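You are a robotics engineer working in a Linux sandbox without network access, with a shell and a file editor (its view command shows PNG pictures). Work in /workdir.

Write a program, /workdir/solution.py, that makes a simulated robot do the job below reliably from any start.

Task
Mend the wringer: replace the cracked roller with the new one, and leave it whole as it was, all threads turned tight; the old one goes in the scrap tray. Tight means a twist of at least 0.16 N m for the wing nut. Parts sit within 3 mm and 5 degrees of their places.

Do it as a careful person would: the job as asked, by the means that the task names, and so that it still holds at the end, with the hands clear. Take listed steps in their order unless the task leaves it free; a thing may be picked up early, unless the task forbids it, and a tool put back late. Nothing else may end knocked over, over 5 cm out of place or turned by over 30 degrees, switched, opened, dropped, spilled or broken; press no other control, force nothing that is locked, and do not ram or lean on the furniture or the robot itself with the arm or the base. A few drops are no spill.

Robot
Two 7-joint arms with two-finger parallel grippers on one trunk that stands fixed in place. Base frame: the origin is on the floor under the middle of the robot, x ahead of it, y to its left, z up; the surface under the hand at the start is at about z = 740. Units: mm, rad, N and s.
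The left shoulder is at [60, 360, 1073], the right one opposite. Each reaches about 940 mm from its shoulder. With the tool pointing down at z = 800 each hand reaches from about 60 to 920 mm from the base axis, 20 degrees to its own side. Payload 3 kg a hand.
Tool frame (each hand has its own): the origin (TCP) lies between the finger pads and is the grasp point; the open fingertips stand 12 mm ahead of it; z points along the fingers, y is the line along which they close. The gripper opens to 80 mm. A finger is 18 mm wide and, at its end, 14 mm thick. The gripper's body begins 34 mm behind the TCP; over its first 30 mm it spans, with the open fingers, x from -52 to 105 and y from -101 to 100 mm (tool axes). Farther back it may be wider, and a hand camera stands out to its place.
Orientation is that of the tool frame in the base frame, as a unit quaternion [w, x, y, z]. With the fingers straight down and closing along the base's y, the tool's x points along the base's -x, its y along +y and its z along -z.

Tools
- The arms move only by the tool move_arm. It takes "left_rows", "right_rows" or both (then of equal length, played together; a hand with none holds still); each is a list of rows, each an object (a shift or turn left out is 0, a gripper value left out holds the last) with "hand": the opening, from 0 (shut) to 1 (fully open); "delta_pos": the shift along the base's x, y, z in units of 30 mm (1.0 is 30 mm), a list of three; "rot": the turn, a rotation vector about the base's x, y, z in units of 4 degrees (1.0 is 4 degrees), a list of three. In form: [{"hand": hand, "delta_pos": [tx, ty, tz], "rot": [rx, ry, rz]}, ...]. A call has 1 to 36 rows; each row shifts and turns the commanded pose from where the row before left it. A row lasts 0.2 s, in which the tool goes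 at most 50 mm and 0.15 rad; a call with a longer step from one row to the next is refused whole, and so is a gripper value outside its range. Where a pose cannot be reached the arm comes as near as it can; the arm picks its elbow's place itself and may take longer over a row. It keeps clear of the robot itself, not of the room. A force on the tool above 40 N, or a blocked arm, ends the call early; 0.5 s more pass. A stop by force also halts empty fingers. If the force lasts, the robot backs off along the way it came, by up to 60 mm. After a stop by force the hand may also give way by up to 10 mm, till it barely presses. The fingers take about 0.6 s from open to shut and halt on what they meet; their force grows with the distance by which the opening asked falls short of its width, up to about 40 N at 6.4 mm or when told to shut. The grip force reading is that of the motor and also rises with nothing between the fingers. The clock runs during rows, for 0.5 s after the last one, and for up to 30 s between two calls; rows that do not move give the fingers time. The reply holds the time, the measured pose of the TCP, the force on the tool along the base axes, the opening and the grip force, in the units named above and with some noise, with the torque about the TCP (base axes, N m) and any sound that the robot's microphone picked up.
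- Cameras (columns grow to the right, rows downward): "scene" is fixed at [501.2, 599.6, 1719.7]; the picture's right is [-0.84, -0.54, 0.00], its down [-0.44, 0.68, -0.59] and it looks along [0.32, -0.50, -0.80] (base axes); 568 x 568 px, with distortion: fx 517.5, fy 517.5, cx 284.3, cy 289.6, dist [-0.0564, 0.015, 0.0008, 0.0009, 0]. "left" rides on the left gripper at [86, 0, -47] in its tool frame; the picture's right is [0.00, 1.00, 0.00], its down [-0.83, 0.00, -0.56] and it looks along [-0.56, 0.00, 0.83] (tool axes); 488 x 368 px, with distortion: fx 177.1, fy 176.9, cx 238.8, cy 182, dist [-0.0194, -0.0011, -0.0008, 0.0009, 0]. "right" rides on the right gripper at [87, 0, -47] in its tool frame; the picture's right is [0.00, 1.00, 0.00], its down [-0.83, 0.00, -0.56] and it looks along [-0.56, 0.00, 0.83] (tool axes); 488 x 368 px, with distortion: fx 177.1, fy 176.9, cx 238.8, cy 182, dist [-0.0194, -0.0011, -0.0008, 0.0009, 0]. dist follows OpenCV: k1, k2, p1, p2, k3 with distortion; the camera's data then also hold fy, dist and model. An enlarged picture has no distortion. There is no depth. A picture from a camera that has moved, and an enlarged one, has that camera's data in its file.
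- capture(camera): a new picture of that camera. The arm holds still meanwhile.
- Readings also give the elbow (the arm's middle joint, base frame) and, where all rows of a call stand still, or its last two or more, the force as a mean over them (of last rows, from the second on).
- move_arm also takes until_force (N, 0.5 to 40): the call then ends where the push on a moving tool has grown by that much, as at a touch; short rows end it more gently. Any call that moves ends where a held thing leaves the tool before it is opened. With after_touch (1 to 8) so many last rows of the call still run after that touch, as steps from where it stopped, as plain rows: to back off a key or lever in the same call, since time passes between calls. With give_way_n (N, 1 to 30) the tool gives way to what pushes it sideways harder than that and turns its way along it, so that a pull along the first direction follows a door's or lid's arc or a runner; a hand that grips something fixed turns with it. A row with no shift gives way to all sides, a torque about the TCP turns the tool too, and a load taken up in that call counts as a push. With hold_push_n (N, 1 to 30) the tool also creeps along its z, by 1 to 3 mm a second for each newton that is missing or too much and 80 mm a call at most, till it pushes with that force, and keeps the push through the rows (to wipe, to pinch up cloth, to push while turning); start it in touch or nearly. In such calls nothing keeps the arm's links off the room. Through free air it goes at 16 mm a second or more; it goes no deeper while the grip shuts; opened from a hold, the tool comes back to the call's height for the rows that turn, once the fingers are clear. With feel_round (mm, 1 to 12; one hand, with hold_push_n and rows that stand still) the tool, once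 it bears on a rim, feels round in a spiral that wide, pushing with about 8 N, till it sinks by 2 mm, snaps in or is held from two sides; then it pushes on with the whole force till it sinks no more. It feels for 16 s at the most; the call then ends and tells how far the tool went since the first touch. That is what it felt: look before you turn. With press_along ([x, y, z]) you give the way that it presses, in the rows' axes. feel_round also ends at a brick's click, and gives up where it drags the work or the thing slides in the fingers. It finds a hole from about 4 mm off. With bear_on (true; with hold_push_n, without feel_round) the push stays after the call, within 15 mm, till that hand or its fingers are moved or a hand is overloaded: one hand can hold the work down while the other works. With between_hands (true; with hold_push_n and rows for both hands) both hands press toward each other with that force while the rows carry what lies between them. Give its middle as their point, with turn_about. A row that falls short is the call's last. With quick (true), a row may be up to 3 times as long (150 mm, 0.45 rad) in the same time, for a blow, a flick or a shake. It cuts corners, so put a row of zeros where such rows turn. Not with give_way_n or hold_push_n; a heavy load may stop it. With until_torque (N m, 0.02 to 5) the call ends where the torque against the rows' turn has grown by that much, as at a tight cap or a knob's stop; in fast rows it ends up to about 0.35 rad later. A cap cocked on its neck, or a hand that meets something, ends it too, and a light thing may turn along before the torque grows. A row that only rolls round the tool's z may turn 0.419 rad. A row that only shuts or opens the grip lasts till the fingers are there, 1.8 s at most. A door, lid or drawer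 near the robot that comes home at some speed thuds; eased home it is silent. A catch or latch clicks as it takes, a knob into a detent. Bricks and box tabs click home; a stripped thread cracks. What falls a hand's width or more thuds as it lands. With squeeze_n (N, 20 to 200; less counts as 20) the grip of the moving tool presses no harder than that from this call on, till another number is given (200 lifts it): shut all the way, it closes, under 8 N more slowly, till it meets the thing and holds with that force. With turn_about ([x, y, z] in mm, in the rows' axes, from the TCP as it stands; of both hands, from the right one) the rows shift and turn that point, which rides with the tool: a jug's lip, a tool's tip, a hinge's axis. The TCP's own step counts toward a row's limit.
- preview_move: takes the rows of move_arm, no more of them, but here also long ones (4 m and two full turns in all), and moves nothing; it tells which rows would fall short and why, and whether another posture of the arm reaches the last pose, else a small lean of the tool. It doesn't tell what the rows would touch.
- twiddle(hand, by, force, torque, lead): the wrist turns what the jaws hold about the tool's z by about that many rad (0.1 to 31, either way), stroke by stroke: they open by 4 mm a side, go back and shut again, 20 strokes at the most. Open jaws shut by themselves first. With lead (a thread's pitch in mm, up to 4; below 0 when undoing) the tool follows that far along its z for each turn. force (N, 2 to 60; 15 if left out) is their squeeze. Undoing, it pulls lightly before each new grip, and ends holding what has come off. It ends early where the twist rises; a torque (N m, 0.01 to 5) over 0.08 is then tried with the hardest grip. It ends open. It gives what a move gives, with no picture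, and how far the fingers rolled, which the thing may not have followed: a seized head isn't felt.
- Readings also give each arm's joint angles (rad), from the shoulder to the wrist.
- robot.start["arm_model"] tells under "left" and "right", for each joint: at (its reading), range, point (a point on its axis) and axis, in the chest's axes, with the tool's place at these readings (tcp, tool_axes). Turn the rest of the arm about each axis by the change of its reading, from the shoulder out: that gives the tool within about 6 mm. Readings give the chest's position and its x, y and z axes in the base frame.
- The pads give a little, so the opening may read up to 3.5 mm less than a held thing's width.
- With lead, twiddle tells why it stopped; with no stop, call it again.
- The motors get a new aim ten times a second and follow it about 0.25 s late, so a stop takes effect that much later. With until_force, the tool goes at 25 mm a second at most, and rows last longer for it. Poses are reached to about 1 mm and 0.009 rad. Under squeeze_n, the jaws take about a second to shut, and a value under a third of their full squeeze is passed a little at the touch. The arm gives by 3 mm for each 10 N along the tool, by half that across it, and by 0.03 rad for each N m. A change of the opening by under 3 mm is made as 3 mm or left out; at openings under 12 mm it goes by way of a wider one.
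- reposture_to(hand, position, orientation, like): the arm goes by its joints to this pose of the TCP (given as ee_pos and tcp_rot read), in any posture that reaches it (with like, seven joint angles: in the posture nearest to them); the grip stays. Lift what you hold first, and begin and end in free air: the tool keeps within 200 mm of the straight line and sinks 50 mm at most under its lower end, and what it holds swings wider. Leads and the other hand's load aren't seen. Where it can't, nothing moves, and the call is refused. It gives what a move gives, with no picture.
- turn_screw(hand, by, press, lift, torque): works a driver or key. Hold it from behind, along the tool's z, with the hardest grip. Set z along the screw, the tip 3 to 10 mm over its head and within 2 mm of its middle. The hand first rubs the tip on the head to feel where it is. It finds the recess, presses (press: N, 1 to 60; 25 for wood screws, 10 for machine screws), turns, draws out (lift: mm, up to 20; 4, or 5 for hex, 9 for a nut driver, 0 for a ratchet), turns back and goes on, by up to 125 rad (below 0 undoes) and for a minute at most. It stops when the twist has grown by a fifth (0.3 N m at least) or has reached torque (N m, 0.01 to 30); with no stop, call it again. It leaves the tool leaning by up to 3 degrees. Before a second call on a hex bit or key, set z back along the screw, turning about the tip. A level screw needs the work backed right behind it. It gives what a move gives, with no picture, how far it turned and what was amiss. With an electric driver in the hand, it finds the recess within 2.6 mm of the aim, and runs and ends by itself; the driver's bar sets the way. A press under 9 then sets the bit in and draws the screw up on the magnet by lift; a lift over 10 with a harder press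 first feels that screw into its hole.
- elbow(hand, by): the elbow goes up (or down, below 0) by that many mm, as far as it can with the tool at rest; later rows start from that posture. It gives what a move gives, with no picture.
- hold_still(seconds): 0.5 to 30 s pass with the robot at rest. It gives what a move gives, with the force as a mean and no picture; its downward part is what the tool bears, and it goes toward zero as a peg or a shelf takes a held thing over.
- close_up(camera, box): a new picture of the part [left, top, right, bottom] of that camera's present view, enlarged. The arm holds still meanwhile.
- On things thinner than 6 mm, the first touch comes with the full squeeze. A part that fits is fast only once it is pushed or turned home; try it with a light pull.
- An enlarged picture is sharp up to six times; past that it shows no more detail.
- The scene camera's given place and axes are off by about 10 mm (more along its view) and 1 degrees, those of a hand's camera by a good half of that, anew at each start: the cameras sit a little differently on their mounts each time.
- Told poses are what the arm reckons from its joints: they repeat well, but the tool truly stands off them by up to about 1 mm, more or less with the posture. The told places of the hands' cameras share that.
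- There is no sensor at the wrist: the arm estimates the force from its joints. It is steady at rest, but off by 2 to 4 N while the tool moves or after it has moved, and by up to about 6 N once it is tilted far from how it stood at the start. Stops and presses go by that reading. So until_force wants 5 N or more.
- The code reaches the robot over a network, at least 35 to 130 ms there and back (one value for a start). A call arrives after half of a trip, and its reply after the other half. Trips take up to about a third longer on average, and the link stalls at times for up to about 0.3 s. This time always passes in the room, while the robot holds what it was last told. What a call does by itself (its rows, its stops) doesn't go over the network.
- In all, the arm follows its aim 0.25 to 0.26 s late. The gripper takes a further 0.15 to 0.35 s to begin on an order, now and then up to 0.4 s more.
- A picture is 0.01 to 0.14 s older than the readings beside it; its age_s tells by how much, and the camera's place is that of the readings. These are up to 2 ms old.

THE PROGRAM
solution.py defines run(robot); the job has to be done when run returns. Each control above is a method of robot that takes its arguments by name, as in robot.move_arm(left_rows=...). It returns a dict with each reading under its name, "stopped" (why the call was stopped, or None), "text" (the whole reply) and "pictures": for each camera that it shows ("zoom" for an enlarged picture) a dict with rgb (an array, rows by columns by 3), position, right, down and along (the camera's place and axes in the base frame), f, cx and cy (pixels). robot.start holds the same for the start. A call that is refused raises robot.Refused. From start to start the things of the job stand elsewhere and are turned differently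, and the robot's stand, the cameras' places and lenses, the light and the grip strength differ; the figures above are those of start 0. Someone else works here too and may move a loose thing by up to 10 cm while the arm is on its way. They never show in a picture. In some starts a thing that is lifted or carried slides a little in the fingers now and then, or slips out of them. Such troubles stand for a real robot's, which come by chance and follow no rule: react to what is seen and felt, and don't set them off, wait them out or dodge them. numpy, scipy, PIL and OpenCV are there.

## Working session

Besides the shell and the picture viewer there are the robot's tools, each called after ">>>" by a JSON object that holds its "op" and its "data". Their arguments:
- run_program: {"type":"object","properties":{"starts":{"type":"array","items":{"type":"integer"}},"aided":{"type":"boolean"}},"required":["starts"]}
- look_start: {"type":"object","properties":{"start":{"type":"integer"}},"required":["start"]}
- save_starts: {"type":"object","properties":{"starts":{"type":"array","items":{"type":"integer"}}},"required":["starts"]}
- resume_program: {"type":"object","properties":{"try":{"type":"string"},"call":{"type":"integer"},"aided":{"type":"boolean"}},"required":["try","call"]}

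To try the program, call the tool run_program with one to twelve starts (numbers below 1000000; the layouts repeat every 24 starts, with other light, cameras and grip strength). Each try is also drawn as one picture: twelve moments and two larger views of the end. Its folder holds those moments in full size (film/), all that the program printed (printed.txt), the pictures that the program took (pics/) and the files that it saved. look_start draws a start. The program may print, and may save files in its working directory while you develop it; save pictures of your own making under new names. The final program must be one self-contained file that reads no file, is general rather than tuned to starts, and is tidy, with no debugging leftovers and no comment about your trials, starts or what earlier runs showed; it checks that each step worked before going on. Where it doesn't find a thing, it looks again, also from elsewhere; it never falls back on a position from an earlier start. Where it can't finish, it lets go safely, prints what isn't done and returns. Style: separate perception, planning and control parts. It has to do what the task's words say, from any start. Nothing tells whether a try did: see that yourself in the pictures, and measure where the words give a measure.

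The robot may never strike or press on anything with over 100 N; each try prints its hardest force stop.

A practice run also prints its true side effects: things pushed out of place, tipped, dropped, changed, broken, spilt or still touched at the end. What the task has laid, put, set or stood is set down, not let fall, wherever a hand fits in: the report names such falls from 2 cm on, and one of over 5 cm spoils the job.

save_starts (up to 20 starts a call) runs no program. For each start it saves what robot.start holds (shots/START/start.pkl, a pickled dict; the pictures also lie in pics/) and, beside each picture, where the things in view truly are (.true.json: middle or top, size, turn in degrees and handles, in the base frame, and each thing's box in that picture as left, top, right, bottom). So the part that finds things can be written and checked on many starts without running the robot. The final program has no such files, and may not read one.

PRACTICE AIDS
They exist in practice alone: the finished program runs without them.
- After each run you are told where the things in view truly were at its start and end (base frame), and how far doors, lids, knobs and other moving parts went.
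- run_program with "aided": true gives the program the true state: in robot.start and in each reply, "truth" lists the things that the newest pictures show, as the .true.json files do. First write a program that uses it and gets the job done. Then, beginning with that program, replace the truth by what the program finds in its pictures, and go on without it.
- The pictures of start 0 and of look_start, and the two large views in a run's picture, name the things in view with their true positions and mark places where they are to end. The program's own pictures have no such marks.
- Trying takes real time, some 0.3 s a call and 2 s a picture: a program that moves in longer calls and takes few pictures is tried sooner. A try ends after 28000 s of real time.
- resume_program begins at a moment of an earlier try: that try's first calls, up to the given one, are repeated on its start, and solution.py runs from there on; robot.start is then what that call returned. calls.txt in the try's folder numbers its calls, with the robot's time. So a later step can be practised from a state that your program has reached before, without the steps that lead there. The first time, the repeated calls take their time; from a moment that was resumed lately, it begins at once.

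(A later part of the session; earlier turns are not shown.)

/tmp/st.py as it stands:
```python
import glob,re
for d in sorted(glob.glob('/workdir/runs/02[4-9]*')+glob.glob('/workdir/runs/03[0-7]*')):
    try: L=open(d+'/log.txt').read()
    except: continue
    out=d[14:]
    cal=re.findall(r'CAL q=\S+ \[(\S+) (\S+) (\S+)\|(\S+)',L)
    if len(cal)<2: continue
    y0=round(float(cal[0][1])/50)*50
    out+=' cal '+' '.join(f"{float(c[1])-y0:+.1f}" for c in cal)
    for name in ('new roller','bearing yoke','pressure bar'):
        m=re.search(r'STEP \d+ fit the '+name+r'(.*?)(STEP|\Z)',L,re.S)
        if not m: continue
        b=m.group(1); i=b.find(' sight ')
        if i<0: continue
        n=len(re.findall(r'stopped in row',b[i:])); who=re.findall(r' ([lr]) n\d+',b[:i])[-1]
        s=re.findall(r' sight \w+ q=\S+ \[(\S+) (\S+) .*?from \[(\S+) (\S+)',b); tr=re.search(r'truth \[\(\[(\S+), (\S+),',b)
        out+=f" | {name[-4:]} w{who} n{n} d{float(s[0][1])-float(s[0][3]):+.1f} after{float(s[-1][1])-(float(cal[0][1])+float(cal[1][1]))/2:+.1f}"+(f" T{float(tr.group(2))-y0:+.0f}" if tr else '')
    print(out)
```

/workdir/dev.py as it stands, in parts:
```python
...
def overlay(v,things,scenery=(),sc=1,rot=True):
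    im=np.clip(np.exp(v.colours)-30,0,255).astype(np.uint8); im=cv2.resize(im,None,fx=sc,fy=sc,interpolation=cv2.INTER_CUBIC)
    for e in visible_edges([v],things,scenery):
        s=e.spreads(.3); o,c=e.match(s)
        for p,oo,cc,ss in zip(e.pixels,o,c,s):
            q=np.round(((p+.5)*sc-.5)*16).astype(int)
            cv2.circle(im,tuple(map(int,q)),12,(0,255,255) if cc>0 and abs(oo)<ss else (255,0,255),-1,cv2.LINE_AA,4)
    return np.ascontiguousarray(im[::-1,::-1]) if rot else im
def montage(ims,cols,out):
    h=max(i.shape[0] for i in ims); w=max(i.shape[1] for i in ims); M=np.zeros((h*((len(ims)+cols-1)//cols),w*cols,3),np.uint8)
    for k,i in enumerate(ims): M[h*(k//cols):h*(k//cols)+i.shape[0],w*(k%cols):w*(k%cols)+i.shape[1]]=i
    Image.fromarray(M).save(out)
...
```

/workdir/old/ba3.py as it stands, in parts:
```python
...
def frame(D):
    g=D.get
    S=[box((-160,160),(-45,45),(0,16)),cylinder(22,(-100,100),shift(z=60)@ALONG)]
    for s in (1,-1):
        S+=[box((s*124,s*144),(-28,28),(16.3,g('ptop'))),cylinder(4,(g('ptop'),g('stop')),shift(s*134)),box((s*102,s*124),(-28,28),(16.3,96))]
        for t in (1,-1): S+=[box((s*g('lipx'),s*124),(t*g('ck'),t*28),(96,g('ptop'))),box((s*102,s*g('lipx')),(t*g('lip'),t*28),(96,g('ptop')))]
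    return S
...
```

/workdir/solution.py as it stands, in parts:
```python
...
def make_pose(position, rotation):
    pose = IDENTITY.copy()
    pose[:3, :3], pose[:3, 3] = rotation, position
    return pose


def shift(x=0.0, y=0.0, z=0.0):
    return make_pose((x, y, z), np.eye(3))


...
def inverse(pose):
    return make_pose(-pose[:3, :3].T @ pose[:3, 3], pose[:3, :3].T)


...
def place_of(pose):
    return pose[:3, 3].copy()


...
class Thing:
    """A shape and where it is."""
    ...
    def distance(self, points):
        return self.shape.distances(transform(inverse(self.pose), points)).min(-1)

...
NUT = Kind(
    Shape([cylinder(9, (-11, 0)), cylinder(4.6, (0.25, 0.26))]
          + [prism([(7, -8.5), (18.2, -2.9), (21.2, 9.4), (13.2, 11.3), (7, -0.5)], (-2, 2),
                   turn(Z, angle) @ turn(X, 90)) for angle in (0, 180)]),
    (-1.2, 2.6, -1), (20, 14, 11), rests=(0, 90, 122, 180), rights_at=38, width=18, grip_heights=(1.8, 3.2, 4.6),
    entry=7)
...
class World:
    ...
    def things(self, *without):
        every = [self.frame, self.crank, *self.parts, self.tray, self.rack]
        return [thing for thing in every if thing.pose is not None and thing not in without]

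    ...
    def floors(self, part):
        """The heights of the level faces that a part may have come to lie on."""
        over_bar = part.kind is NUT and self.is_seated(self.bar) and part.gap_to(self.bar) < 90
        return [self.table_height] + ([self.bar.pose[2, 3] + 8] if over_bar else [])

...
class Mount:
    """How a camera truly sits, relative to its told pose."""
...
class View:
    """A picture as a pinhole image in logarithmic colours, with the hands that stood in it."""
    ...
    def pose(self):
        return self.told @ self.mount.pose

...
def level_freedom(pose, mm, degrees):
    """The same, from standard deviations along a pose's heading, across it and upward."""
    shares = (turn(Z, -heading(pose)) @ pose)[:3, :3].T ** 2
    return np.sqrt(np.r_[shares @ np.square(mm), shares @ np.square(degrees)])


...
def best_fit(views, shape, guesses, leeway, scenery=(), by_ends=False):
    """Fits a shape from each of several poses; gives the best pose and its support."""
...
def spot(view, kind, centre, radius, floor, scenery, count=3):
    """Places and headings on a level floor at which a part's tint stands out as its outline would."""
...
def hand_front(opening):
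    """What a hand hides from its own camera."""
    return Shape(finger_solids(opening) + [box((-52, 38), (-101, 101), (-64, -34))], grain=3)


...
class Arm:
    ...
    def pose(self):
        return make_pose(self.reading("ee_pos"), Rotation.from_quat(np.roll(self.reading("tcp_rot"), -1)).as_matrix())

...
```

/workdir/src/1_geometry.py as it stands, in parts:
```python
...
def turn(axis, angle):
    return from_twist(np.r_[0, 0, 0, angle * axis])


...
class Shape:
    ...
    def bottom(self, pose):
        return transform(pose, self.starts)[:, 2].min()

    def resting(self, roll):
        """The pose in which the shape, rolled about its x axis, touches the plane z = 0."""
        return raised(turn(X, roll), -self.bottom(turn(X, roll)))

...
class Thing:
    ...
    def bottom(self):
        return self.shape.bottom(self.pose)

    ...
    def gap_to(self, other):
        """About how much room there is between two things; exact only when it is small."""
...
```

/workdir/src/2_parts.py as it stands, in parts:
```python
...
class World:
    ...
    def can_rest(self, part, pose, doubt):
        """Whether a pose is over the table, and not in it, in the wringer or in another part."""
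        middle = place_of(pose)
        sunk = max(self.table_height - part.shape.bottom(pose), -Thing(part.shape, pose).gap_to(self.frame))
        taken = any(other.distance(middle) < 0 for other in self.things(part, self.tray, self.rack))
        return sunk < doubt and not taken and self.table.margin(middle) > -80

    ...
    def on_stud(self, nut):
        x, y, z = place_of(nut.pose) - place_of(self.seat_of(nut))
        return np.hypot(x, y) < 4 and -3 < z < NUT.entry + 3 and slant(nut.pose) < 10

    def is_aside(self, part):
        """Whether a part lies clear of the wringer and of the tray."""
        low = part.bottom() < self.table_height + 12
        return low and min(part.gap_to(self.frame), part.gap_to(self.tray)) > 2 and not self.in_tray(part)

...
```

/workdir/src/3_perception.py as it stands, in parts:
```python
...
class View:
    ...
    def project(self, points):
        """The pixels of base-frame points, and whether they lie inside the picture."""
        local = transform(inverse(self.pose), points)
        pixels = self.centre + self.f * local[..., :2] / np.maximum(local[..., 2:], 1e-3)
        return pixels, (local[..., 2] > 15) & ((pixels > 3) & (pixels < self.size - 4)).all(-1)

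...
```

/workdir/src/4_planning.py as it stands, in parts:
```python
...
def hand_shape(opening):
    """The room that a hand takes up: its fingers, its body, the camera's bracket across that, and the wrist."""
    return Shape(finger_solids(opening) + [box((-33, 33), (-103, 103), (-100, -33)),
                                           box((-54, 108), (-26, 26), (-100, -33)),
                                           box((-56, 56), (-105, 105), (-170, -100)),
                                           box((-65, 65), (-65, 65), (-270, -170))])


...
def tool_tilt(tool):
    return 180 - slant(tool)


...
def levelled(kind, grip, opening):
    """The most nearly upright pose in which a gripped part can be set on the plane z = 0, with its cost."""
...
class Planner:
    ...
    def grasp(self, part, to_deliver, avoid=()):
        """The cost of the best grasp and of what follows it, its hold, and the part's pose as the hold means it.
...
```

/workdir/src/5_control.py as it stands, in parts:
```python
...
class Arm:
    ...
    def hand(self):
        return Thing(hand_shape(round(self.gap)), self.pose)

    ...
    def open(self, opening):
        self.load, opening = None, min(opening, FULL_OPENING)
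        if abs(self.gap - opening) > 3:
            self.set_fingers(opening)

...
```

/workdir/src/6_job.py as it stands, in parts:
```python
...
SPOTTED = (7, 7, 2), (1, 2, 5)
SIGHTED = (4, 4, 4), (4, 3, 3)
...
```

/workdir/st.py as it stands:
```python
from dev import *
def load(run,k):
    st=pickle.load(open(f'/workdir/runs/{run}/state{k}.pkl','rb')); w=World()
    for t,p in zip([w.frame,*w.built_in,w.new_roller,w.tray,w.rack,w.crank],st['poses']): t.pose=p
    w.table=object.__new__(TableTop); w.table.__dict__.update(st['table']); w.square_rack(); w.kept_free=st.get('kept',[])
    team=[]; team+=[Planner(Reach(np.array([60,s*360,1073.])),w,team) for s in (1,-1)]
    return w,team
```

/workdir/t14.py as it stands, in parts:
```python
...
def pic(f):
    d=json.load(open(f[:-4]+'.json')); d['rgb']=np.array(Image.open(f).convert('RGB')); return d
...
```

```bash
cd /workdir; cat t14.py; echo ------; cat craft.py; echo ------; cat dev.py; echo -----; cat build.py; echo ----; cat harness.py; echo; cat runs/073_start258/printed.txt; ls runs/073_start258; sed -n 185,262p runs/073_start258/calls.txt | cut -c1-160
```

```text
from st import *
import glob,os,dataclasses
def pic(f):
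    d=json.load(open(f[:-4]+'.json')); d['rgb']=np.array(Image.open(f).convert('RGB')); return d
def cases():
    for d in sorted(glob.glob('runs/0[4-6]*_start*')):
        if not os.path.exists(d+'/state1.pkl') or int(d[5:8])<49: continue
        run=d[5:]; w,team=load(run,1); st=pickle.load(open(d+'/state1.pkl','rb'))
        fs=sorted(glob.glob(d+'/pics/*_left.png'))[1:3]
        views=[]
        for f in fs:
            v=View(pic(f),Mount(st['mounts'][0]))
            cam=inverse(shift(86,0,-47)@make_pose((0,0,0),np.c_[(0,1,0),(-0.829,0,-0.559),(-0.559,0,0.829)]))
            v.hands=[Thing(hand_front(82),v.told@cam)]; views.append(v)
        yield run,w,views
if __name__=='__main__':
    C=list(cases()); print(len(C))
    for tint in [(1,.5,-.6),(0,1.5,-1.2),(0.3,1,-1),(0,2,-1.6),(-.5,2.5,-1.5),(-1,3,-1.5),(.5,1,-1.2),(0,1.5,-1.5)]:
        k=dataclasses.replace(RACK,tint=tint); errs=[];bad=[]
        for run,w,views in C:
            true=place_of(w.frame.pose)[:2]+(39,318.5); e=[]
            for v in views:
                P=spot(v,k,place_of(v.pose)+150*X,380,w.table_height,w.things(w.rack),count=3)
                e.append(min([np.linalg.norm(p[:2,3]-true) for p in P],default=999))
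            errs.append(e)
        errs=np.array(errs); print(tint,np.percentile(errs,[50,90,97]),(errs>15).sum(0),(errs.min(1)>15).sum())
------
from dev import *
def craft(src,K,calls,left=None,right=None,old=None,**over):
    st=pickle.load(open(f'runs/{src}/state1.pkl','rb'))
    w=World(); fr=st['poses'][0]; w.set_wringer(fr)
    P=st['poses']  # frame, nutL, nutR, bar, yoke, old, new, tray, rack, crank
    st['studs']=[place_of(P[1]),place_of(P[2])]
    P[6]=P[5].copy(); P[5]=old if old is not None else P[7]@shift(0,0,26)
    if left is not None: P[1]=left
    if right is not None: P[2]=right
    for k,v in over.items(): P[dict(bar=3,yoke=4,new=6)[k]]=v
    st['calls']=calls
    pickle.dump(st,open(f'runs/{src}/state{K}.pkl','wb'))
------
import pickle, sys, glob, time, json
from PIL import Image
for _f in sorted(glob.glob('/workdir/src/[0-9]*.py')): exec(compile(open(_f).read(),_f,'exec'))
np.set_printoptions(precision=2,suppress=True,linewidth=200)
def tool_of(l,h):
    w,x,y,z=l[h+'_tcp_rot']; return make_pose(l[h+'_ee_pos'],Rotation.from_quat([x,y,z,w]).as_matrix())
def _fing(gap):
    g=gap/2
    return Shape([box((-52,38),(-101,101),(-64,-34))]+[prism([(g+1,12),(g+1,-34),(g+34,-34),(g+30,-14),(g+18,12)],(-10,10),turn(Z,90*s)@turn(X,90)) for s in (1,-1)])
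def loadview(f,mount,h):
    d=pickle.load(open(f,'rb')); l=d[2]
    v=View(d[0],mount,[Thing(_fing(l[h+'_finger_gap']),tool_of(l,h))]); v.name=f; v.l=l; v.truth=d[1].get('truth'); return v
def overlay(v,things,scenery=(),sc=1,rot=True):
    im=np.clip(np.exp(v.colours)-30,0,255).astype(np.uint8); im=cv2.resize(im,None,fx=sc,fy=sc,interpolation=cv2.INTER_CUBIC)
    for e in visible_edges([v],things,scenery):
        s=e.spreads(.3); o,c=e.match(s)
        for p,oo,cc,ss in zip(e.pixels,o,c,s):
            q=np.round(((p+.5)*sc-.5)*16).astype(int)
            cv2.circle(im,tuple(map(int,q)),12,(0,255,255) if cc>0 and abs(oo)<ss else (255,0,255),-1,cv2.LINE_AA,4)
    return np.ascontiguousarray(im[::-1,::-1]) if rot else im
def montage(ims,cols,out):
    h=max(i.shape[0] for i in ims); w=max(i.shape[1] for i in ims); M=np.zeros((h*((len(ims)+cols-1)//cols),w*cols,3),np.uint8)
    for k,i in enumerate(ims): M[h*(k//cols):h*(k//cols)+i.shape[0],w*(k%cols):w*(k%cols)+i.shape[1]]=i
    Image.fromarray(M).save(out)
def layout(s):
    th={}
    for c in ['scene','left','right']:
        for t in json.load(open(f'/workdir/shots/{s%24}/pics/000_{c}.true.json'))['things']: th[t['name']]=t
    return th
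def loadfit(run,n):
    vs,name,guesses,leeway,scen,p,q=pickle.load(open(f'/workdir/runs/{run}/fit{n}.pkl','rb')); views=[]
    for d in vs:
        v=object.__new__(View); v.__dict__.update(d); v.colours=v.colours.astype(np.float32); v.hands=[Thing(Shape(a),b) for a,b in v.hands]; v.mount=Mount(v.mount); views.append(v)
    return views,guesses,leeway,[Thing(Shape(a),b) for a,b in scen],p,q
def F(p): return f"[{p[0,3]:.1f} {p[1,3]:.1f} {p[2,3]:.1f}|{heading(p):.1f} p{np.degrees(np.arcsin(p[2,0])):.1f} t{angle_between(p[:3,2],Z):.1f}]"
-----
import sys,glob
s=''.join(open(f).read() for f in sorted(glob.glob('/workdir/src/[0-9]*.py')))
a=sys.argv[1:]
if a[:1]!=['final']:
    h=open('/workdir/harness.py').read()
    for x in a:
        k,v=x.split('=')
        if k=='resume':
            d,n=v.split(':'); h=h.replace('RESUME=None',f'RESUME=({d!r},{n})')
            import pickle; print('resume at call',pickle.load(open(f'/workdir/runs/{d}/state{n}.pkl','rb'))['calls'])
        if k in('seq','drill'): h=h.replace(k.upper()+'=None',f'{k.upper()}=[{v}]')
        if k=='lost': h=h.replace('LOST=[]',f'LOST=[{v}]')
        if k=='stop': h=h.replace('STOP=None',f'STOP={v}')
    s+=h
open('/workdir/solution.py','w').write(s); compile(s,'solution.py','exec'); print(len(s.split('\n')),'lines')
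----


# ---- development harness (not part of the final program) ----
import sys, pickle, time, traceback, os
from PIL import Image
np.set_printoptions(precision=1,suppress=True,linewidth=200)
RESUME=None
_S={'calls':0,'pic':0,'truth':{}}
def _f(p): return f"[{p[0,3]:.1f} {p[1,3]:.1f} {p[2,3]:.1f}|{heading(p):.1f} p{np.degrees(np.arcsin(np.clip(p[2,0],-1,1))):.1f} r{np.degrees(np.arcsin(np.clip(p[2,1],-1,1))):.1f}]"
def _overlay(v,things,scenery):
    im=np.clip(np.exp(v.colours)-30,0,255).astype(np.uint8)
    for e in visible_edges([v],things,scenery):
        s=e.spreads(.3); o,c=e.match(s)
        for p,oo,cc,ss in zip(e.pixels,o,c,s):
            cv2.circle(im,tuple(map(int,np.round(p*16))),12,(0,255,255) if cc>0 and abs(oo)<ss else (255,0,255),-1,cv2.LINE_AA,4)
    return im[::-1,::-1]
_call=Robot.call
def _logcall(self,tool,**a):
    r=_call(self,tool,**a); _S['calls']+=1
    for t in r.get('truth') or []: _S['truth'].setdefault(t['name'],{})[t['centre'][1]>_S.get('y0',0) if t['name']=='wing nut' else 0]=t
    if tool=='move_arm':
        h='left' if 'left_rows' in a else 'right'; arm=getattr(self,h); ex=''
        for ln in r['text'].split('\n'):
            if 'sound' in ln or 'heard' in ln or 'reach' in ln: ex+=' !!'+ln[:110]
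        print(f"  .{_S['calls']} t{r['time_s']:.0f} {h[0]} n{len(a[h+'_rows'])} {place_of(arm.pose)} y{tool_yaw(arm.pose):.1f} F{arm.reading('force')} Tz{arm.reading('ft_torque')[2]:.2f} g{arm.gap} j7={arm.reading('joint angles')[6]:.2f} {(r['stopped'] or '')[:150]}{ex}")
    if tool=='preview_move' and ('short' in r['text'] or _S.get('pv',0)<1): _S['pv']=1; print('  preview',[k for k in r if k!='text'],r['text'][:330].replace('\n',' '))
    if tool=='hold_still': print('  . still',r['left_ft_torque'][2],r['right_ft_torque'][2])
    return r
Robot.call=_logcall
_bf=best_fit
def best_fit(views,shape,guesses,leeway,scenery=(),by_ends=False):
    t0=time.process_time(); p,q=_bf(views,shape,guesses,leeway,scenery,by_ends); _S['pic']+=1; n=_S['pic']
    name={id(k.rim or k.shape):nm for nm,k in (('roller',NEW_ROLLER),('roller',OLD_ROLLER),('yoke',YOKE),('bar',BAR),('nut',NUT),('tray',TRAY),('rack',RACK))}.get(id(shape),'wringer')
    who=sys._getframe(1).f_code.co_name; who=sys._getframe(3).f_code.co_name if who=='match' else who
    if p is not None:
        print(f"  fit{n} {who} {name} q={q:.2f} {_f(p)} from {_f(guesses[0])} n{len(guesses)} {time.process_time()-t0:.1f}s")
        if who not in('calibrate','fit_spotted','first_look') or q<0.6 and name=='wringer':
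            Image.fromarray(np.concatenate([_overlay(v,[Thing(shape,p)],scenery) for v in views],1)).save(f'fit{n}.jpg',quality=90)
            def light(v):
                w=object.__new__(View); w.__dict__.update(v.__dict__); w.colours=v.colours.astype(np.float16); w.hands=[(t.shape.prisms,t.pose) for t in v.hands]; w.mount=v.mount.pose; return w.__dict__
            pickle.dump(([light(v) for v in views],name,guesses,leeway,[(t.shape.prisms,t.pose) for t in scenery],p,q),open(f'fit{n}.pkl','wb'))
    return p,q
_cal=calibrate
def calibrate(views,wringer,mount):
    q=_cal(views,wringer,mount); print(f'CAL q={q:.2f}',_f(wringer.pose),np.round(to_twist(mount.pose),2).tolist()); return q
def _state(job):
    w=job.world
    return dict(calls=_S['calls'],poses=[t.pose for t in _all(w)],table=w.table and w.table.__dict__,mounts=[a.lens.mount.pose for a in job.robot.arms],
                studs=[job.studs.get(n) for n in w.nuts],start=_S['start'],kept=w.kept_free)
def _all(w): return [w.frame,*w.built_in,w.new_roller,w.tray,w.rack,w.crank]
_persist=Job.persist
def _logpersist(self,name,step,part):
    k=_S['k']=_S.get('k',-1)+1
    if RESUME and k<RESUME[1]: return
    if STOP and k>=STOP: return
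    print(f"STEP {k} {name} call {_S['calls']} t={self.robot.readings['time_s']}")
    if k: pickle.dump(_state(self),open(f'state{k}.pkl','wb'))
    _persist(self,name,step,part)
    _S['y0']=self.world.frame.pose[1,3]
    if part is not None:
        nm='wing nut' if part.kind is NUT else part.name
        print('   done',_f(part.pose),'truth',[(t['centre'],t['yaw'],t['tilt']) for t in _S['truth'].get(nm,{}).values()])
Job.persist=_logpersist
STOP=None
SEQ=None
LOST=[]
DRILL=None
_steps=Job.steps
def _seqsteps(self):
    s=_steps(self); return [s[k] for k in SEQ] if SEQ else s
Job.steps=_seqsteps
_play=Arm.play
def _trace(name):
    f=getattr(Job,name)
    def g(self,*a): print('TRACE',name,[getattr(x,'name',getattr(x,'width','')) for x in a]); return f(self,*a)
    setattr(Job,name,g)
for _n in('make_room','slide_clear'): _trace(_n)
def _drillplay(self,poses,**until):
    part=self.load
    if DRILL and part and len(poses)>4 and sys._getframe(2).f_code.co_name in('travel','view_from') and _S.get('dropped')!=_S['k']:
        rng=_S.setdefault('rng',np.random.default_rng(int(abs(_S['start']['left_ee_pos'][0]*10+_S['start']['right_ee_pos'][1]*1e4))+DRILL[2]))
        if rng.random()<DRILL[part.kind is not NUT]/100:
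            _S['dropped']=_S['k']; n=rng.integers(2,len(poses)-1)
            if DRILL[2]>=1000:
                want=_S['job'].world.frame.pose[0,3]-rng.uniform(70,105); d=[abs((p@self.grip)[0,3]-want)+max(abs((p@self.grip)[1,3]-_S['job'].world.frame.pose[1,3])-(200 if part.kind is NUT else 60),0) for p in poses[:-1]]; n=max(int(np.argmin(d))+1,2); n=min(n,len(poses)-1)
            _play(self,poses[:n]); print('DRILL drop',part.name,_f(part.pose))
            tw=poses[n]@turn(X,rng.uniform(-8,8))@turn(Y,rng.uniform(-8,8)) if part.kind is NUT else poses[n]
            rows=self.rows([poses[n-1],poses[n-1],poses[n-1],blend(poses[n-1],tw,.34),blend(poses[n-1],tw,.67),tw]); rows[self.name+'_rows'][0]['hand']=(self.gap+16)/80
            try: self.robot.call('move_arm',**rows)
            except Setback as e: print('drill',e)
            self.aim=self.pose; self.set_fingers(0); self.follow_load()
            poses=poses[n:]
    return _play(self,poses,**until)
Arm.play=_drillplay
def run(robot):
    out=sys.stdout; sys.stdout=open('log.txt','w',buffering=1)
    try:
        if RESUME:
            st=pickle.load(open(f'/workdir/runs/{RESUME[0]}/state{RESUME[1]}.pkl','rb')); now=dict(robot.start)
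            class P:
                start=st['start']
                def __getattr__(s,k): return getattr(robot,k)
            job=Job(P()); job.robot.readings.update(now); _S['calls']=st['calls']; _S['start']=st['start']
            for t,p in zip(_all(job.world),st['poses']): t.pose=p
            job.world.table=object.__new__(TableTop); job.world.table.__dict__.update(st['table'])
            for a,m in zip(job.robot.arms,st['mounts']): a.lens.mount.pose=m
            for a in job.robot.arms: a.aim=a.pose
            job.world.square_rack(); job.world.kept_free=st.get('kept',[])
            for k in LOST: job.world.parts[k].lost=True
            job.studs={n:s for n,s in zip(job.world.nuts,st['studs']) if s is not None}
        else:
            _S['start']=dict(robot.start); job=Job(robot)
        _S['job']=job; job.run()
    except Exception:
        traceback.print_exc(file=sys.stdout); print('CRASH')
    sys.stdout=out
    for ln in open('log.txt'):
        if ln.startswith(('Setback','Stopped','The ','CRASH','DRILL','TRACE')): print(ln.rstrip()[:200])

Setback (take off the right wing nut): the right wing nut slipped out of the fingers.
Stopped: the right wing nut is nowhere in sight. Not done: take off the right wing nut; take off the pressure bar; take off the bearing yoke; put the cracked roller in the scrap tray; fit the new roller; fit the bearing yoke; fit the pressure bar; screw on the left wing nut; screw on the right wing nut; tighten the left wing nut; tighten the right wing nut; tighten the left wing nut; check the work.
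calls.txt
film
film.png
pics
printed.txt
solution.py
185 297.8 s move_arm
186 300.0 s move_arm
187 301.0 s move_arm
188 301.7 s move_arm
189 302.9 s move_arm
190 305.1 s move_arm
191 305.8 s move_arm
192 307.2 s move_arm
193 309.4 s move_arm
194 310.3 s move_arm
195 311.6 s move_arm
196 313.2 s move_arm
197 314.5 s move_arm
198 316.1 s move_arm
199 316.2 s preview_move
200 321.4 s move_arm
201 321.4 s capture
202 322.5 s close_up
203 324.9 s close_up
204 328.0 s close_up
205 330.7 s close_up
206 332.8 s close_up
207 333.6 s preview_move
208 336.8 s move_arm
209 336.8 s close_up
210 337.1 s preview_move
211 340.5 s move_arm
212 340.6 s close_up
213 340.9 s preview_move
214 344.7 s move_arm
215 344.8 s capture
216 345.9 s close_up
217 349.4 s close_up
218 352.7 s close_up
219 355.2 s close_up
220 360.0 s close_up
221 364.1 s move_arm
222 364.2 s preview_move
223 366.3 s move_arm
224 366.4 s capture
225 367.4 s close_up
226 370.7 s capture
227 372.9 s move_arm
228 373.0 s preview_move
229 376.4 s move_arm
230 376.4 s capture
231 377.5 s close_up
232 381.0 s close_up
233 383.5 s close_up
234 386.2 s close_up
235 389.0 s close_up
236 389.1 s preview_move
237 392.5 s move_arm
238 392.6 s capture
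239 393.5 s close_up
240 396.0 s close_up
241 398.4 s close_up
242 400.7 s close_up
243 403.0 s close_up
244 403.1 s preview_move
245 406.5 s move_arm
246 406.5 s capture
247 407.6 s close_up
248 410.7 s close_up
249 413.7 s close_up
250 418.0 s close_up
251 418.9 s preview_move
252 422.2 s move_arm
253 422.3 s capture
254 423.3 s close_up
255 425.5 s close_up
256 428.3 s close_up
257 430.5 s close_up
258 432.5 s close_up
259 435.6 s move_arm
260 435.7 s preview_move
261 439.1 s move_arm
262 439.1 s capture
```

```bash
cd /workdir; ls runs/073_start258/pics | grep png | tr '\n' ' '; echo; cat st.py; python3 - <<'E'
import json
for c in ['scene']:
    for t in json.load(open(f'/workdir/shots/{258%24}/pics/000_{c}.true.json'))['things']: print(t)
E
sed -n 1,70p runs/073_start258/calls.txt | grep -v move | tr '\n' ';'
```

```text
000_left.png 000_right.png 000_scene.png 002_left.png 004_right.png 005_scene.png 010_zoom.png 013_zoom.png 017_zoom.png 020_zoom.png 024_zoom.png 027_zoom.png 030_left.png 033_zoom.png 037_zoom.png 040_zoom.png 044_zoom.png 047_zoom.png 051_zoom.png 054_right.png 058_zoom.png 061_zoom.png 140_zoom.png 143_zoom.png 148_zoom.png 153_zoom.png 155_zoom.png 234_right.png 235_zoom.png 236_zoom.png 237_zoom.png 239_zoom.png 240_zoom.png 243_zoom.png 246_zoom.png 249_right.png 250_zoom.png 252_zoom.png 253_zoom.png 254_zoom.png 255_zoom.png 260_left.png 261_zoom.png 262_left.png 266_right.png 267_zoom.png 268_zoom.png 269_zoom.png 271_zoom.png 272_zoom.png 275_right.png 276_zoom.png 277_zoom.png 278_zoom.png 279_zoom.png 280_zoom.png 284_right.png 285_zoom.png 286_zoom.png 287_zoom.png 288_zoom.png 291_right.png 292_zoom.png 293_zoom.png 294_zoom.png 296_zoom.png 297_zoom.png 301_left.png 302_zoom.png 303_zoom.png 304_zoom.png 305_left.png 310_right.png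 311_zoom.png 312_zoom.png 313_zoom.png 314_zoom.png 315_zoom.png 318_right.png 319_zoom.png 320_zoom.png 321_zoom.png 323_zoom.png 326_zoom.png 
from dev import *
def load(run,k):
    st=pickle.load(open(f'/workdir/runs/{run}/state{k}.pkl','rb')); w=World()
    for t,p in zip([w.frame,*w.built_in,w.new_roller,w.tray,w.rack,w.crank],st['poses']): t.pose=p
    w.table=object.__new__(TableTop); w.table.__dict__.update(st['table']); w.square_rack(); w.kept_free=st.get('kept',[])
    team=[]; team+=[Planner(Reach(np.array([60,s*360,1073.])),w,team) for s in (1,-1)]
    return w,team
{'name': 'new roller', 'centre': [574.0, 314.0, 762.0], 'size': [244.0, 44.0, 44.0], 'yaw': 87.0, 'tilt': 95, 'foot_top_z': [738.0, 786.0], 'box': [285, 384, 360, 474]}
{'name': 'bearing yoke', 'centre': [720.0, -50.0, 875.0], 'size': [246.0, 26.0, 46.0], 'yaw': -90.0, 'tilt': 0, 'foot_top_z': [852.0, 898.0]}
{'name': 'pressure bar', 'centre': [720.0, -50.0, 906.0], 'size': [304.0, 34.0, 16.0], 'yaw': -90.0, 'tilt': 0, 'foot_top_z': [898.0, 914.0], 'box': [324, 206, 406, 297]}
{'name': 'wing nut', 'centre': [720.0, 84.0, 926.0], 'size': [42.0, 18.0, 22.0], 'yaw': -90.0, 'tilt': 0, 'foot_top_z': [915.0, 937.0], 'box': [330, 272, 342, 288]}
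{'name': 'wing nut', 'centre': [720.0, -184.0, 926.0], 'size': [42.0, 18.0, 22.0], 'yaw': -90.0, 'tilt': 0, 'foot_top_z': [915.0, 937.0], 'box': [392, 202, 402, 215]}
{'name': 'cracked roller', 'centre': [720.0, -50.0, 844.0], 'size': [244.0, 44.0, 44.0], 'yaw': -90.0, 'tilt': 0, 'foot_top_z': [822.0, 866.0], 'box': [346, 235, 392, 292]}
{'name': 'scrap', 'top': [795.0, -366.0, 744.0], 'size': [284.0, 94.0], 'yaw': -5.0}
2 1.6 s capture;4 3.2 s capture;5 3.5 s capture;9 10.9 s close_up;12 14.2 s close_up;15 16.8 s close_up;18 20.5 s close_up;21 23.6 s close_up;24 26.4 s close_up;26 36.7 s capture;29 39.6 s close_up;32 42.7 s close_up;35 45.4 s close_up;38 49.1 s close_up;41 52.3 s close_up;44 55.0 s close_up;46 65.8 s capture;49 76.0 s close_up;51 78.3 s close_up;
```

```bash
cd /workdir; python3 build.py stop=3
```

```text
2374 lines
```

>>> {"op": "run_program", "data": {"starts": [258]}}

```text
start 258: the program ran to its end; ended at 334 s after 204 calls; force stops 0; side effects: none; picture: runs/074_start258/film.png
truly, at the start (base frame, mm): new roller middle [574.0, 314.0, 762.0], turned 87.0 degrees; bearing yoke middle [720.0, -50.0, 875.0], turned -90.0 degrees; pressure bar middle [720.0, -50.0, 906.0], turned -90.0 degrees; wing nut middle [720.0, 84.0, 926.0], turned -90.0 degrees; wing nut middle [720.0, -184.0, 926.0], turned -90.0 degrees; cracked roller middle [720.0, -50.0, 844.0], turned -90.0 degrees; scrap top [795.0, -366.0, 744.0], turned -5.0 degrees; wringer crank middle [720.0, -68.0, 797.0], turned to 0.0 degrees (shut 0.0, open 360.0)
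truly, at the end (base frame, mm): new roller middle [574.0, 314.0, 762.0], turned 87.0 degrees; bearing yoke middle [720.0, -50.0, 875.0], turned -90.0 degrees; pressure bar middle [720.0, -50.0, 906.0], turned -90.0 degrees; wing nut middle [724.0, 413.0, 751.0], turned -150.0 degrees; wing nut middle [628.0, -516.0, 751.0], turned -90.0 degrees; cracked roller middle [720.0, -50.0, 844.0], turned -90.0 degrees; scrap top [795.0, -366.0, 744.0], turned -5.0 degrees; scrap tray middle [795.0, -366.0, 752.0], turned -5.0 degrees
truly, parts that move: wringer crank turns from 0 (shut) to 360 (open) degrees: 0 at the start, 0 to 0 on the way, 0 at the end
The wringer is mended.
```

```bash
cd /workdir; cp old/final_v17.py solution.py; cat > t17.py <<'E'
import os; os.environ['OMP_NUM_THREADS']='1'
from t14 import *
run='074_start258'; w,team=load(run,2); st=pickle.load(open(f'runs/{run}/state2.pkl','rb'))
nut=w.nuts[1]; D='runs/073_start258/pics/'
def view(n,k='zoom'):
    v=View(pic(f'{D}{n}_{k}.png'),Mount(st['mounts'][1]))
    cam=inverse(shift(87,0,-47)@make_pose((0,0,0),np.c_[(0,1,0),(-0.829,0,-0.559),(-0.559,0,0.829)]))
    v.hands=[Thing(hand_front(56),v.told@cam)]; return v
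def match(views,guesses,doubt):
    leeway=level_freedom(guesses[0],*doubt); leeway[5]=10
    return best_fit(views,nut.outline,guesses,leeway,w.things(nut))
if __name__=='__main__':
    print(F(w.frame.pose),F(nut.pose))
    for n in (234,249,275,284):
        v=view(n,'right')
        for floor in w.floors(nut):
            P=spot(v,NUT,np.r_[nut.pose[:2,3],740],260,floor,w.things(nut),count=4)
            print(n,floor,[(F(p),round(float(w.bar.distance(place_of(p))),1)) for p in P])
E
python3 t17.py
```

```text
[719.5 -49.8 739.9|89.9 p0.1 t0.1] [719.6 -183.9 925.8|89.9 p0.1 t0.1]
234 739.9035720196241 [('[925.6 -229.9 739.9|0.0 p0.0 t0.0]', 189.3), ('[679.6 -315.9 739.9|160.0 p0.0 t0.0]', 157.8), ('[719.6 -289.9 739.9|160.0 p0.0 t0.0]', 157.8), ('[777.6 -203.9 739.9|20.0 p0.0 t0.0]', 157.8)]
234 913.9033503558128 [('[647.6 -15.9 913.9|20.0 p0.0 t0.0]', 55.2), ('[653.6 -179.9 913.9|120.0 p0.0 t0.0]', 49.0), ('[631.6 -179.9 913.9|60.0 p0.0 t0.0]', 71.0), ('[869.6 86.1 913.9|0.0 p0.0 t0.0]', 132.6)]
249 739.9035720196241 [('[489.6 -221.9 739.9|140.0 p0.0 t0.0]', 212.7), ('[461.6 -259.9 739.9|160.0 p0.0 t0.0]', 240.6), ('[773.6 -135.9 739.9|40.0 p0.0 t0.0]', 157.8)]
249 913.9033503558128 [('[707.6 -245.9 913.9|80.0 p0.0 t0.0]', 44.0), ('[449.6 -183.9 913.9|40.0 p0.0 t0.0]', 253.0), ('[953.6 -133.9 913.9|40.0 p0.0 t0.0]', 216.9), ('[707.6 -181.9 913.9|100.0 p0.0 t0.0]', 0.1)]
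275 739.9035720196241 [('[967.6 -415.9 739.9|0.0 p0.0 t0.0]', 231.6), ('[805.6 -295.9 739.9|0.0 p0.0 t0.0]', 157.7), ('[677.6 -317.9 739.9|160.0 p0.0 t0.0]', 157.8), ('[715.6 -285.9 739.9|60.0 p0.0 t0.0]', 157.8)]
275 913.9033503558128 [('[629.6 -121.9 913.9|0.0 p0.0 t0.0]', 73.1), ('[637.6 30.1 913.9|0.0 p0.0 t0.0]', 65.3), ('[547.6 76.1 913.9|40.0 p0.0 t0.0]', 155.3), ('[595.6 -163.9 913.9|120.0 p0.0 t0.0]', 107.0)]
284 739.9035720196241 [('[489.6 -223.9 739.9|140.0 p0.0 t0.0]', 212.7), ('[525.6 -239.9 739.9|40.0 p0.0 t0.0]', 176.7)]
284 913.9033503558128 [('[707.6 -245.9 913.9|80.0 p0.0 t0.0]', 44.0), ('[449.6 -185.9 913.9|40.0 p0.0 t0.0]', 253.0), ('[953.6 -133.9 913.9|40.0 p0.0 t0.0]', 216.9), ('[707.6 -183.9 913.9|80.0 p0.0 t0.0]', 0.1)]
```

```bash
cd /workdir; cat > t18.py <<'E'
from t17 import *
ims=[]
for n in (234,249,275,284):
    v=view(n,'right')
    P=spot(v,NUT,np.r_[nut.pose[:2,3],740],260,w.floors(nut)[1],w.things(nut),count=40)
    print(n,[(k,F(p)) for k,p in enumerate(P) if w.bar.distance(place_of(p))<8])
where=shift(707.6,-182.9,913.9)@turn(Z,90)
for n in (240,254,255,235,280,287,288):
    v=view(n)
    if not v.project(np.array([[707,-183,925.]]))[1][0]: print(n,'not in view'); continue
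    res=[]
    for roll in (0,20,40,60,90,122,180):
        t0=time.time()
        G=[where@turn(Z,a)@NUT.shape.resting(roll) for a in range(0,360,30) if roll or a<180]
        p,q=match([v],G,SPOTTED); res.append((q,p)); print(n,roll,f'{q:.2f}',F(p),f'{time.time()-t0:.1f}s')
    q,p=max(res,key=lambda r:r[0]); ims.append(overlay(v,[Thing(NUT.shape,p)],w.things(nut)))
montage(ims,3,'/tmp/m.png')
E
python3 t18.py
```

```text
234 [(5, '[697.6 -109.9 913.9|140.0 p0.0 t0.0]'), (7, '[719.6 -193.9 913.9|80.0 p0.0 t0.0]')]
249 [(3, '[707.6 -181.9 913.9|100.0 p0.0 t0.0]'), (6, '[695.6 -59.9 913.9|60.0 p0.0 t0.0]')]
275 [(4, '[701.6 -187.9 913.9|100.0 p0.0 t0.0]'), (7, '[701.6 86.1 913.9|0.0 p0.0 t0.0]'), (8, '[707.6 -15.9 913.9|20.0 p0.0 t0.0]'), (9, '[707.6 -101.9 913.9|160.0 p0.0 t0.0]')]
284 [(3, '[707.6 -183.9 913.9|80.0 p0.0 t0.0]'), (4, '[695.6 -61.9 913.9|60.0 p0.0 t0.0]')]
240 0 0.37 [713.8 -185.0 923.9|153.0 p2.4 t2.4] 0.9s
240 20 0.48 [707.8 -184.5 925.6|-59.9 p-1.0 t20.9] 1.7s
240 40 0.95 [707.0 -184.4 925.9|-63.4 p12.4 t34.3] 1.5s
240 60 0.60 [707.8 -184.5 925.0|-75.2 p30.2 t57.9] 1.4s
240 90 0.42 [704.8 -182.7 920.6|-104.1 p9.0 t90.6] 1.4s
240 122 0.57 [716.3 -185.8 920.3|97.9 p-26.2 t120.1] 1.4s
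240 180 0.35 [699.1 -181.1 926.3|-33.4 p-3.2 t176.8] 1.5s
254 0 0.43 [702.1 -181.0 925.0|111.0 p-3.9 t4.0] 0.7s
254 20 0.46 [706.3 -183.9 926.5|-44.6 p-1.3 t21.7] 1.7s
254 40 0.87 [705.5 -181.4 925.1|-63.8 p11.8 t34.2] 1.5s
254 60 0.43 [706.5 -204.5 942.7|46.3 p-12.6 t58.0] 1.6s
254 90 0.50 [705.7 -181.4 922.2|89.3 p-9.0 t88.0] 1.8s
254 122 0.50 [707.9 -178.2 919.7|167.4 p29.3 t118.6] 1.4s
254 180 0.53 [702.3 -192.6 921.9|-90.3 p3.9 t175.0] 1.5s
255 0 0.42 [703.7 -180.9 923.1|118.8 p-1.2 t1.2] 0.8s
255 20 0.51 [705.6 -188.6 931.0|-47.6 p3.3 t22.1] 1.9s
255 40 0.54 [709.9 -177.0 916.2|-46.7 p-15.3 t38.1] 1.6s
255 60 0.40 [706.8 -190.1 928.3|46.4 p-17.1 t60.1] 1.4s
255 90 0.48 [705.7 -179.5 920.1|89.2 p-17.2 t87.5] 1.4s
255 122 0.59 [707.6 -178.2 920.2|160.5 p40.9 t116.5] 1.3s
255 180 0.47 [703.6 -191.1 922.0|86.0 p1.1 t177.7] 1.3s
235 0 0.34 [701.1 -184.2 923.9|126.1 p0.1 t1.4] 0.8s
235 20 0.51 [708.1 -184.5 925.4|-60.8 p-0.2 t20.9] 1.5s
235 40 0.95 [707.3 -184.5 925.7|-63.5 p12.5 t34.2] 1.5s
235 60 0.55 [707.6 -184.6 925.3|-79.5 p20.9 t57.9] 1.6s
235 90 0.38 [704.4 -182.6 921.1|-104.4 p8.9 t91.5] 1.6s
235 122 0.60 [716.6 -185.8 920.1|97.6 p-26.1 t120.0] 1.3s
235 180 0.40 [705.3 -184.4 920.0|-55.1 p1.1 t178.7] 1.7s
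280 0 0.48 [710.5 -182.8 925.0|113.3 p0.2 t0.2] 0.3s
280 20 0.75 [715.5 -182.9 930.3|-89.0 p-7.9 t22.7] 0.6s
280 40 0.82 [710.0 -181.4 927.4|155.1 p3.1 t40.3] 0.7s
280 60 0.72 [713.9 -182.4 931.4|95.9 p10.0 t60.3] 0.7s
280 90 0.60 [706.7 -188.0 923.5|14.9 p7.4 t89.5] 0.6s
280 122 0.58 [707.4 -174.8 927.3|-70.9 p-14.1 t123.9] 0.5s
280 180 0.50 [700.2 -173.9 923.3|-128.8 p-0.9 t179.1] 0.4s
287 0 0.44 [701.9 -180.5 924.3|110.0 p-4.2 t4.3] 0.7s
287 20 0.49 [706.3 -182.3 925.1|-44.9 p-1.5 t22.3] 1.9s
287 40 0.88 [705.4 -181.3 925.0|-63.5 p12.0 t33.9] 1.8s
287 60 0.49 [701.2 -180.7 926.9|-95.3 p24.2 t58.7] 1.6s
287 90 0.51 [705.5 -181.4 921.7|89.2 p-16.7 t88.3] 1.6s
287 122 0.60 [707.3 -177.8 919.7|159.7 p42.5 t117.1] 1.5s
287 180 0.50 [703.4 -191.7 922.7|86.5 p-0.1 t178.1] 1.5s
288 0 0.45 [703.8 -182.2 924.6|120.0 p-3.1 t3.4] 0.8s
288 20 0.45 [706.7 -180.9 924.0|-43.6 p-0.2 t21.8] 1.6s
288 40 0.52 [708.4 -183.1 922.0|-48.1 p-17.0 t39.2] 1.8s
288 60 0.47 [701.0 -179.7 926.0|-95.9 p23.5 t59.0] 1.6s
288 90 0.56 [705.6 -181.7 922.0|89.0 p-16.9 t87.9] 1.6s
288 122 0.43 [710.9 -173.2 913.4|159.9 p16.6 t124.3] 1.3s
288 180 0.48 [703.5 -190.9 921.7|86.0 p-0.2 t178.1] 1.3s
```

View /tmp/m.png

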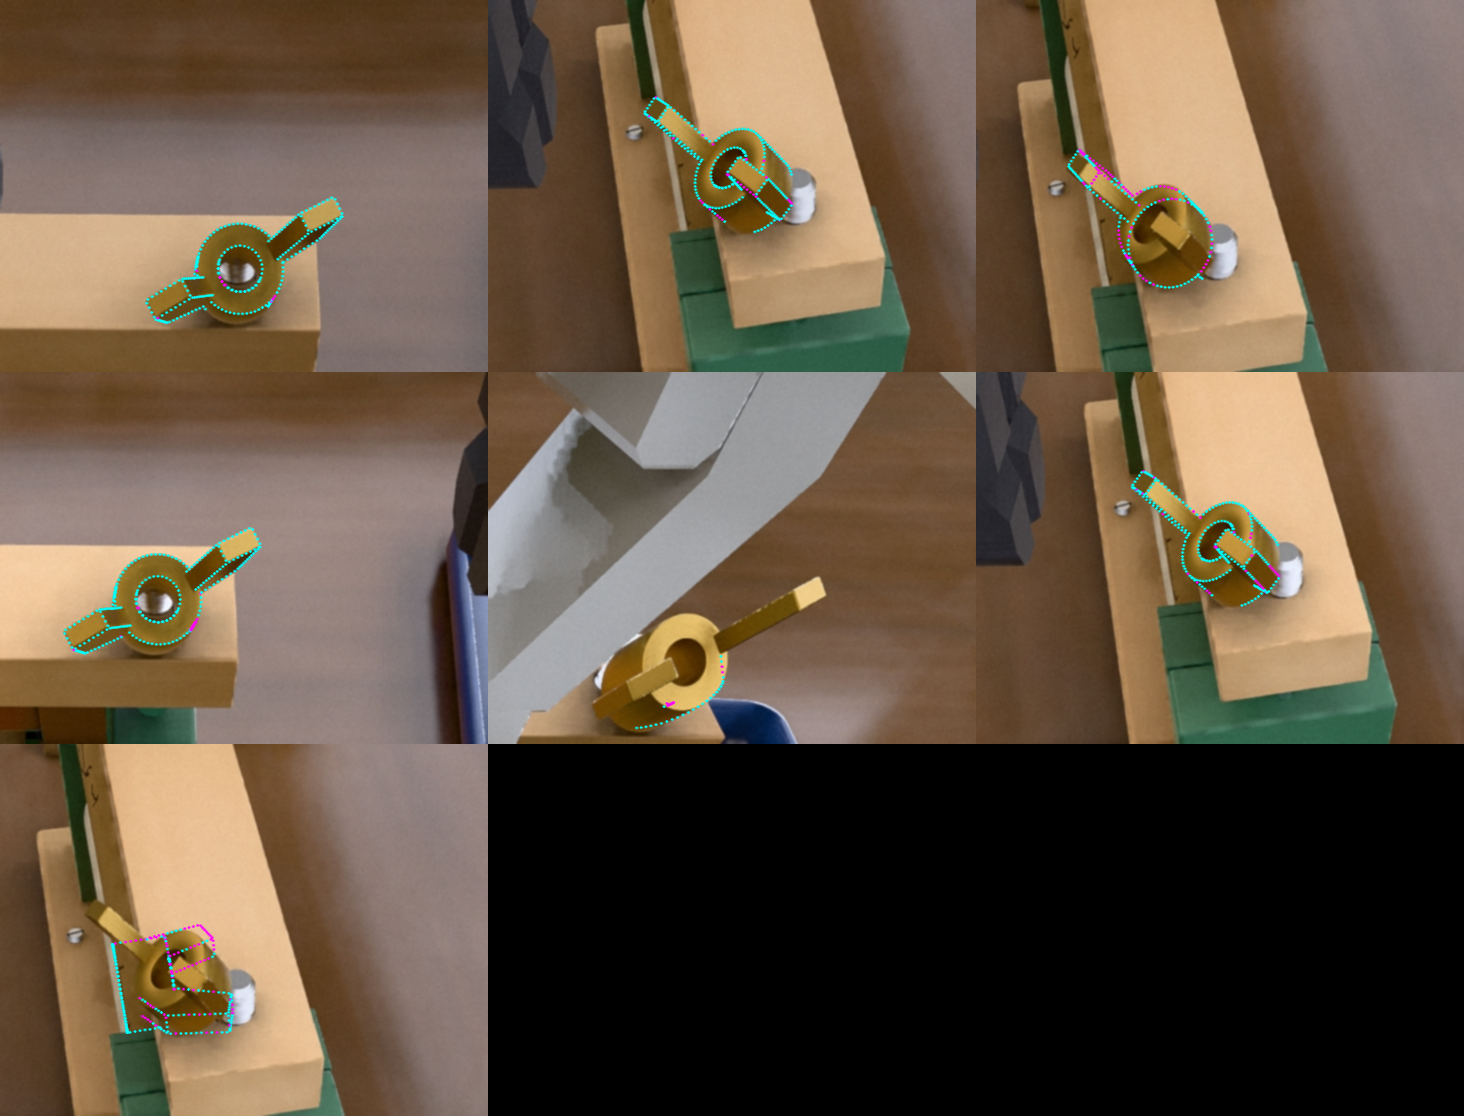

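```bash
cd /workdir; cat > t19.py <<'E'
from t17 import *
where=shift(707.6,-182.9,913.9)@turn(Z,90)
G=[where@turn(Z,a)@NUT.shape.resting(35) for a in range(0,360,30)]
v1,v2=view(235),view(254)
p,q=match([v1],G,SPOTTED); print(q,F(p))
p,q=match([v1,v2],[p],SIGHTED); print(q,F(p),NUT.shape.bottom(p), w.can_rest(nut,p,9), w.on_stud(Thing(NUT.shape,p)) if 0 else '')
nut.pose=p; pickle.dump(p,open('/tmp/leanpose.pkl','wb'))
print('aside',w.is_aside(nut),'stud',w.on_stud(nut))
for deliver in (False,True):
  for pl in team:
    t0=time.time(); c,h,pose=pl.grasp(nut,deliver); print(deliver,c,h and (h.cost,h.width,h.delivers,h.lifts,h.low,h.overturns,F(pose@h.pose),tool_tilt(pose@h.pose),F(h.pose),tool_tilt(h.pose)),time.time()-t0)
    if h:
        tool=pose@h.pose; hand=Thing(hand_shape(h.opening),tool)
        print('  gaps',hand.gap_to(w.bar),hand.gap_to(w.frame),hand.bottom(), 'levelled',levelled(NUT,inverse(h.pose),h.opening)[0])
E
python3 t19.py; sed -n 312,334p src/4_planning.py
```

```text
0.957152317000333 [707.3 -184.5 925.6|-63.3 p12.3 t34.0]
0.9709915184092819 [705.1 -184.4 927.7|-63.8 p12.0 t33.2] 913.6032621729764 True 
aside False stud False
False 40.94817551965125 (0.0, 18, True, True, False, False, '[704.2 -184.6 929.2|116.2 p-12.0 t146.8]', np.float64(33.19820525771942), '[0.0 0.0 1.8|180.0 p-0.0 t180.0]', np.float64(0.0)) 2.177812099456787
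  gaps 2.1713356342307346 9.188866981417931 897.8186466960493 levelled 0.0
False 30.532386259930014 (0.0, 18, True, True, False, False, '[704.2 -184.6 929.2|-63.8 p12.0 t146.8]', np.float64(33.19820525771942), '[0.0 0.0 1.8|-0.0 p-0.0 t180.0]', np.float64(0.0)) 2.4422757625579834
  gaps 2.171335634230756 9.188866981417902 897.8186466960493 levelled 0.0
True 240.94817551965124 (0.0, 18, True, True, False, False, '[704.2 -184.6 929.2|116.2 p-12.0 t146.8]', np.float64(33.19820525771942), '[0.0 0.0 1.8|180.0 p-0.0 t180.0]', np.float64(0.0)) 3.0339386463165283
  gaps 2.1713356342307346 9.188866981417931 897.8186466960493 levelled 0.0
True 6.857252195022641 (0.0, 18, True, True, False, False, '[704.2 -184.6 929.2|-63.8 p12.0 t146.8]', np.float64(33.19820525771942), '[0.0 0.0 1.8|-0.0 p-0.0 t180.0]', np.float64(0.0)) 0.06591796875
  gaps 2.171335634230756 9.188866981417902 897.8186466960493 levelled 0.0

    def arm_cost(self, tool):
        """The cost of a pose for the arm: its strain, and how near its forearm comes to the wringer."""
        cost = self.reach.strain(tool)
        if cost < np.inf and (self.reach.shoulder + self.reach.wrist(tool))[2] < self.world.table_height + 330:
            forearm = self.reach.forearm(tool)
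            room = min(forearm.gap_to(thing) for thing in (self.world.frame, self.world.bar) if thing.pose is not None)
            cost += rising(-room, -28, 0, 25)
        return cost

    def visit_cost(self, tool, opening, lift, obstacles):
        """The cost of bringing the open hand to a pose along its axis, and of lifting it from there."""
        poses = [tool, backed(tool, 25), backed(tool, LOOK_BACK), raised(tool, lift / 2), raised(tool, lift)]
        shape = hand_shape(opening)
        if shape.bottom(tool) < self.world.table_height - 0.5:
            return np.inf
        cost = self.arm_cost(tool)
        if cost < np.inf:
            cost = max(cost, *(self.reach.strain(pose) for pose in poses))
        for pose in poses:
            if cost < np.inf:
                hand = Thing(shape, pose)
                room = min(hand.gap_to(thing) for thing in obstacles)
```

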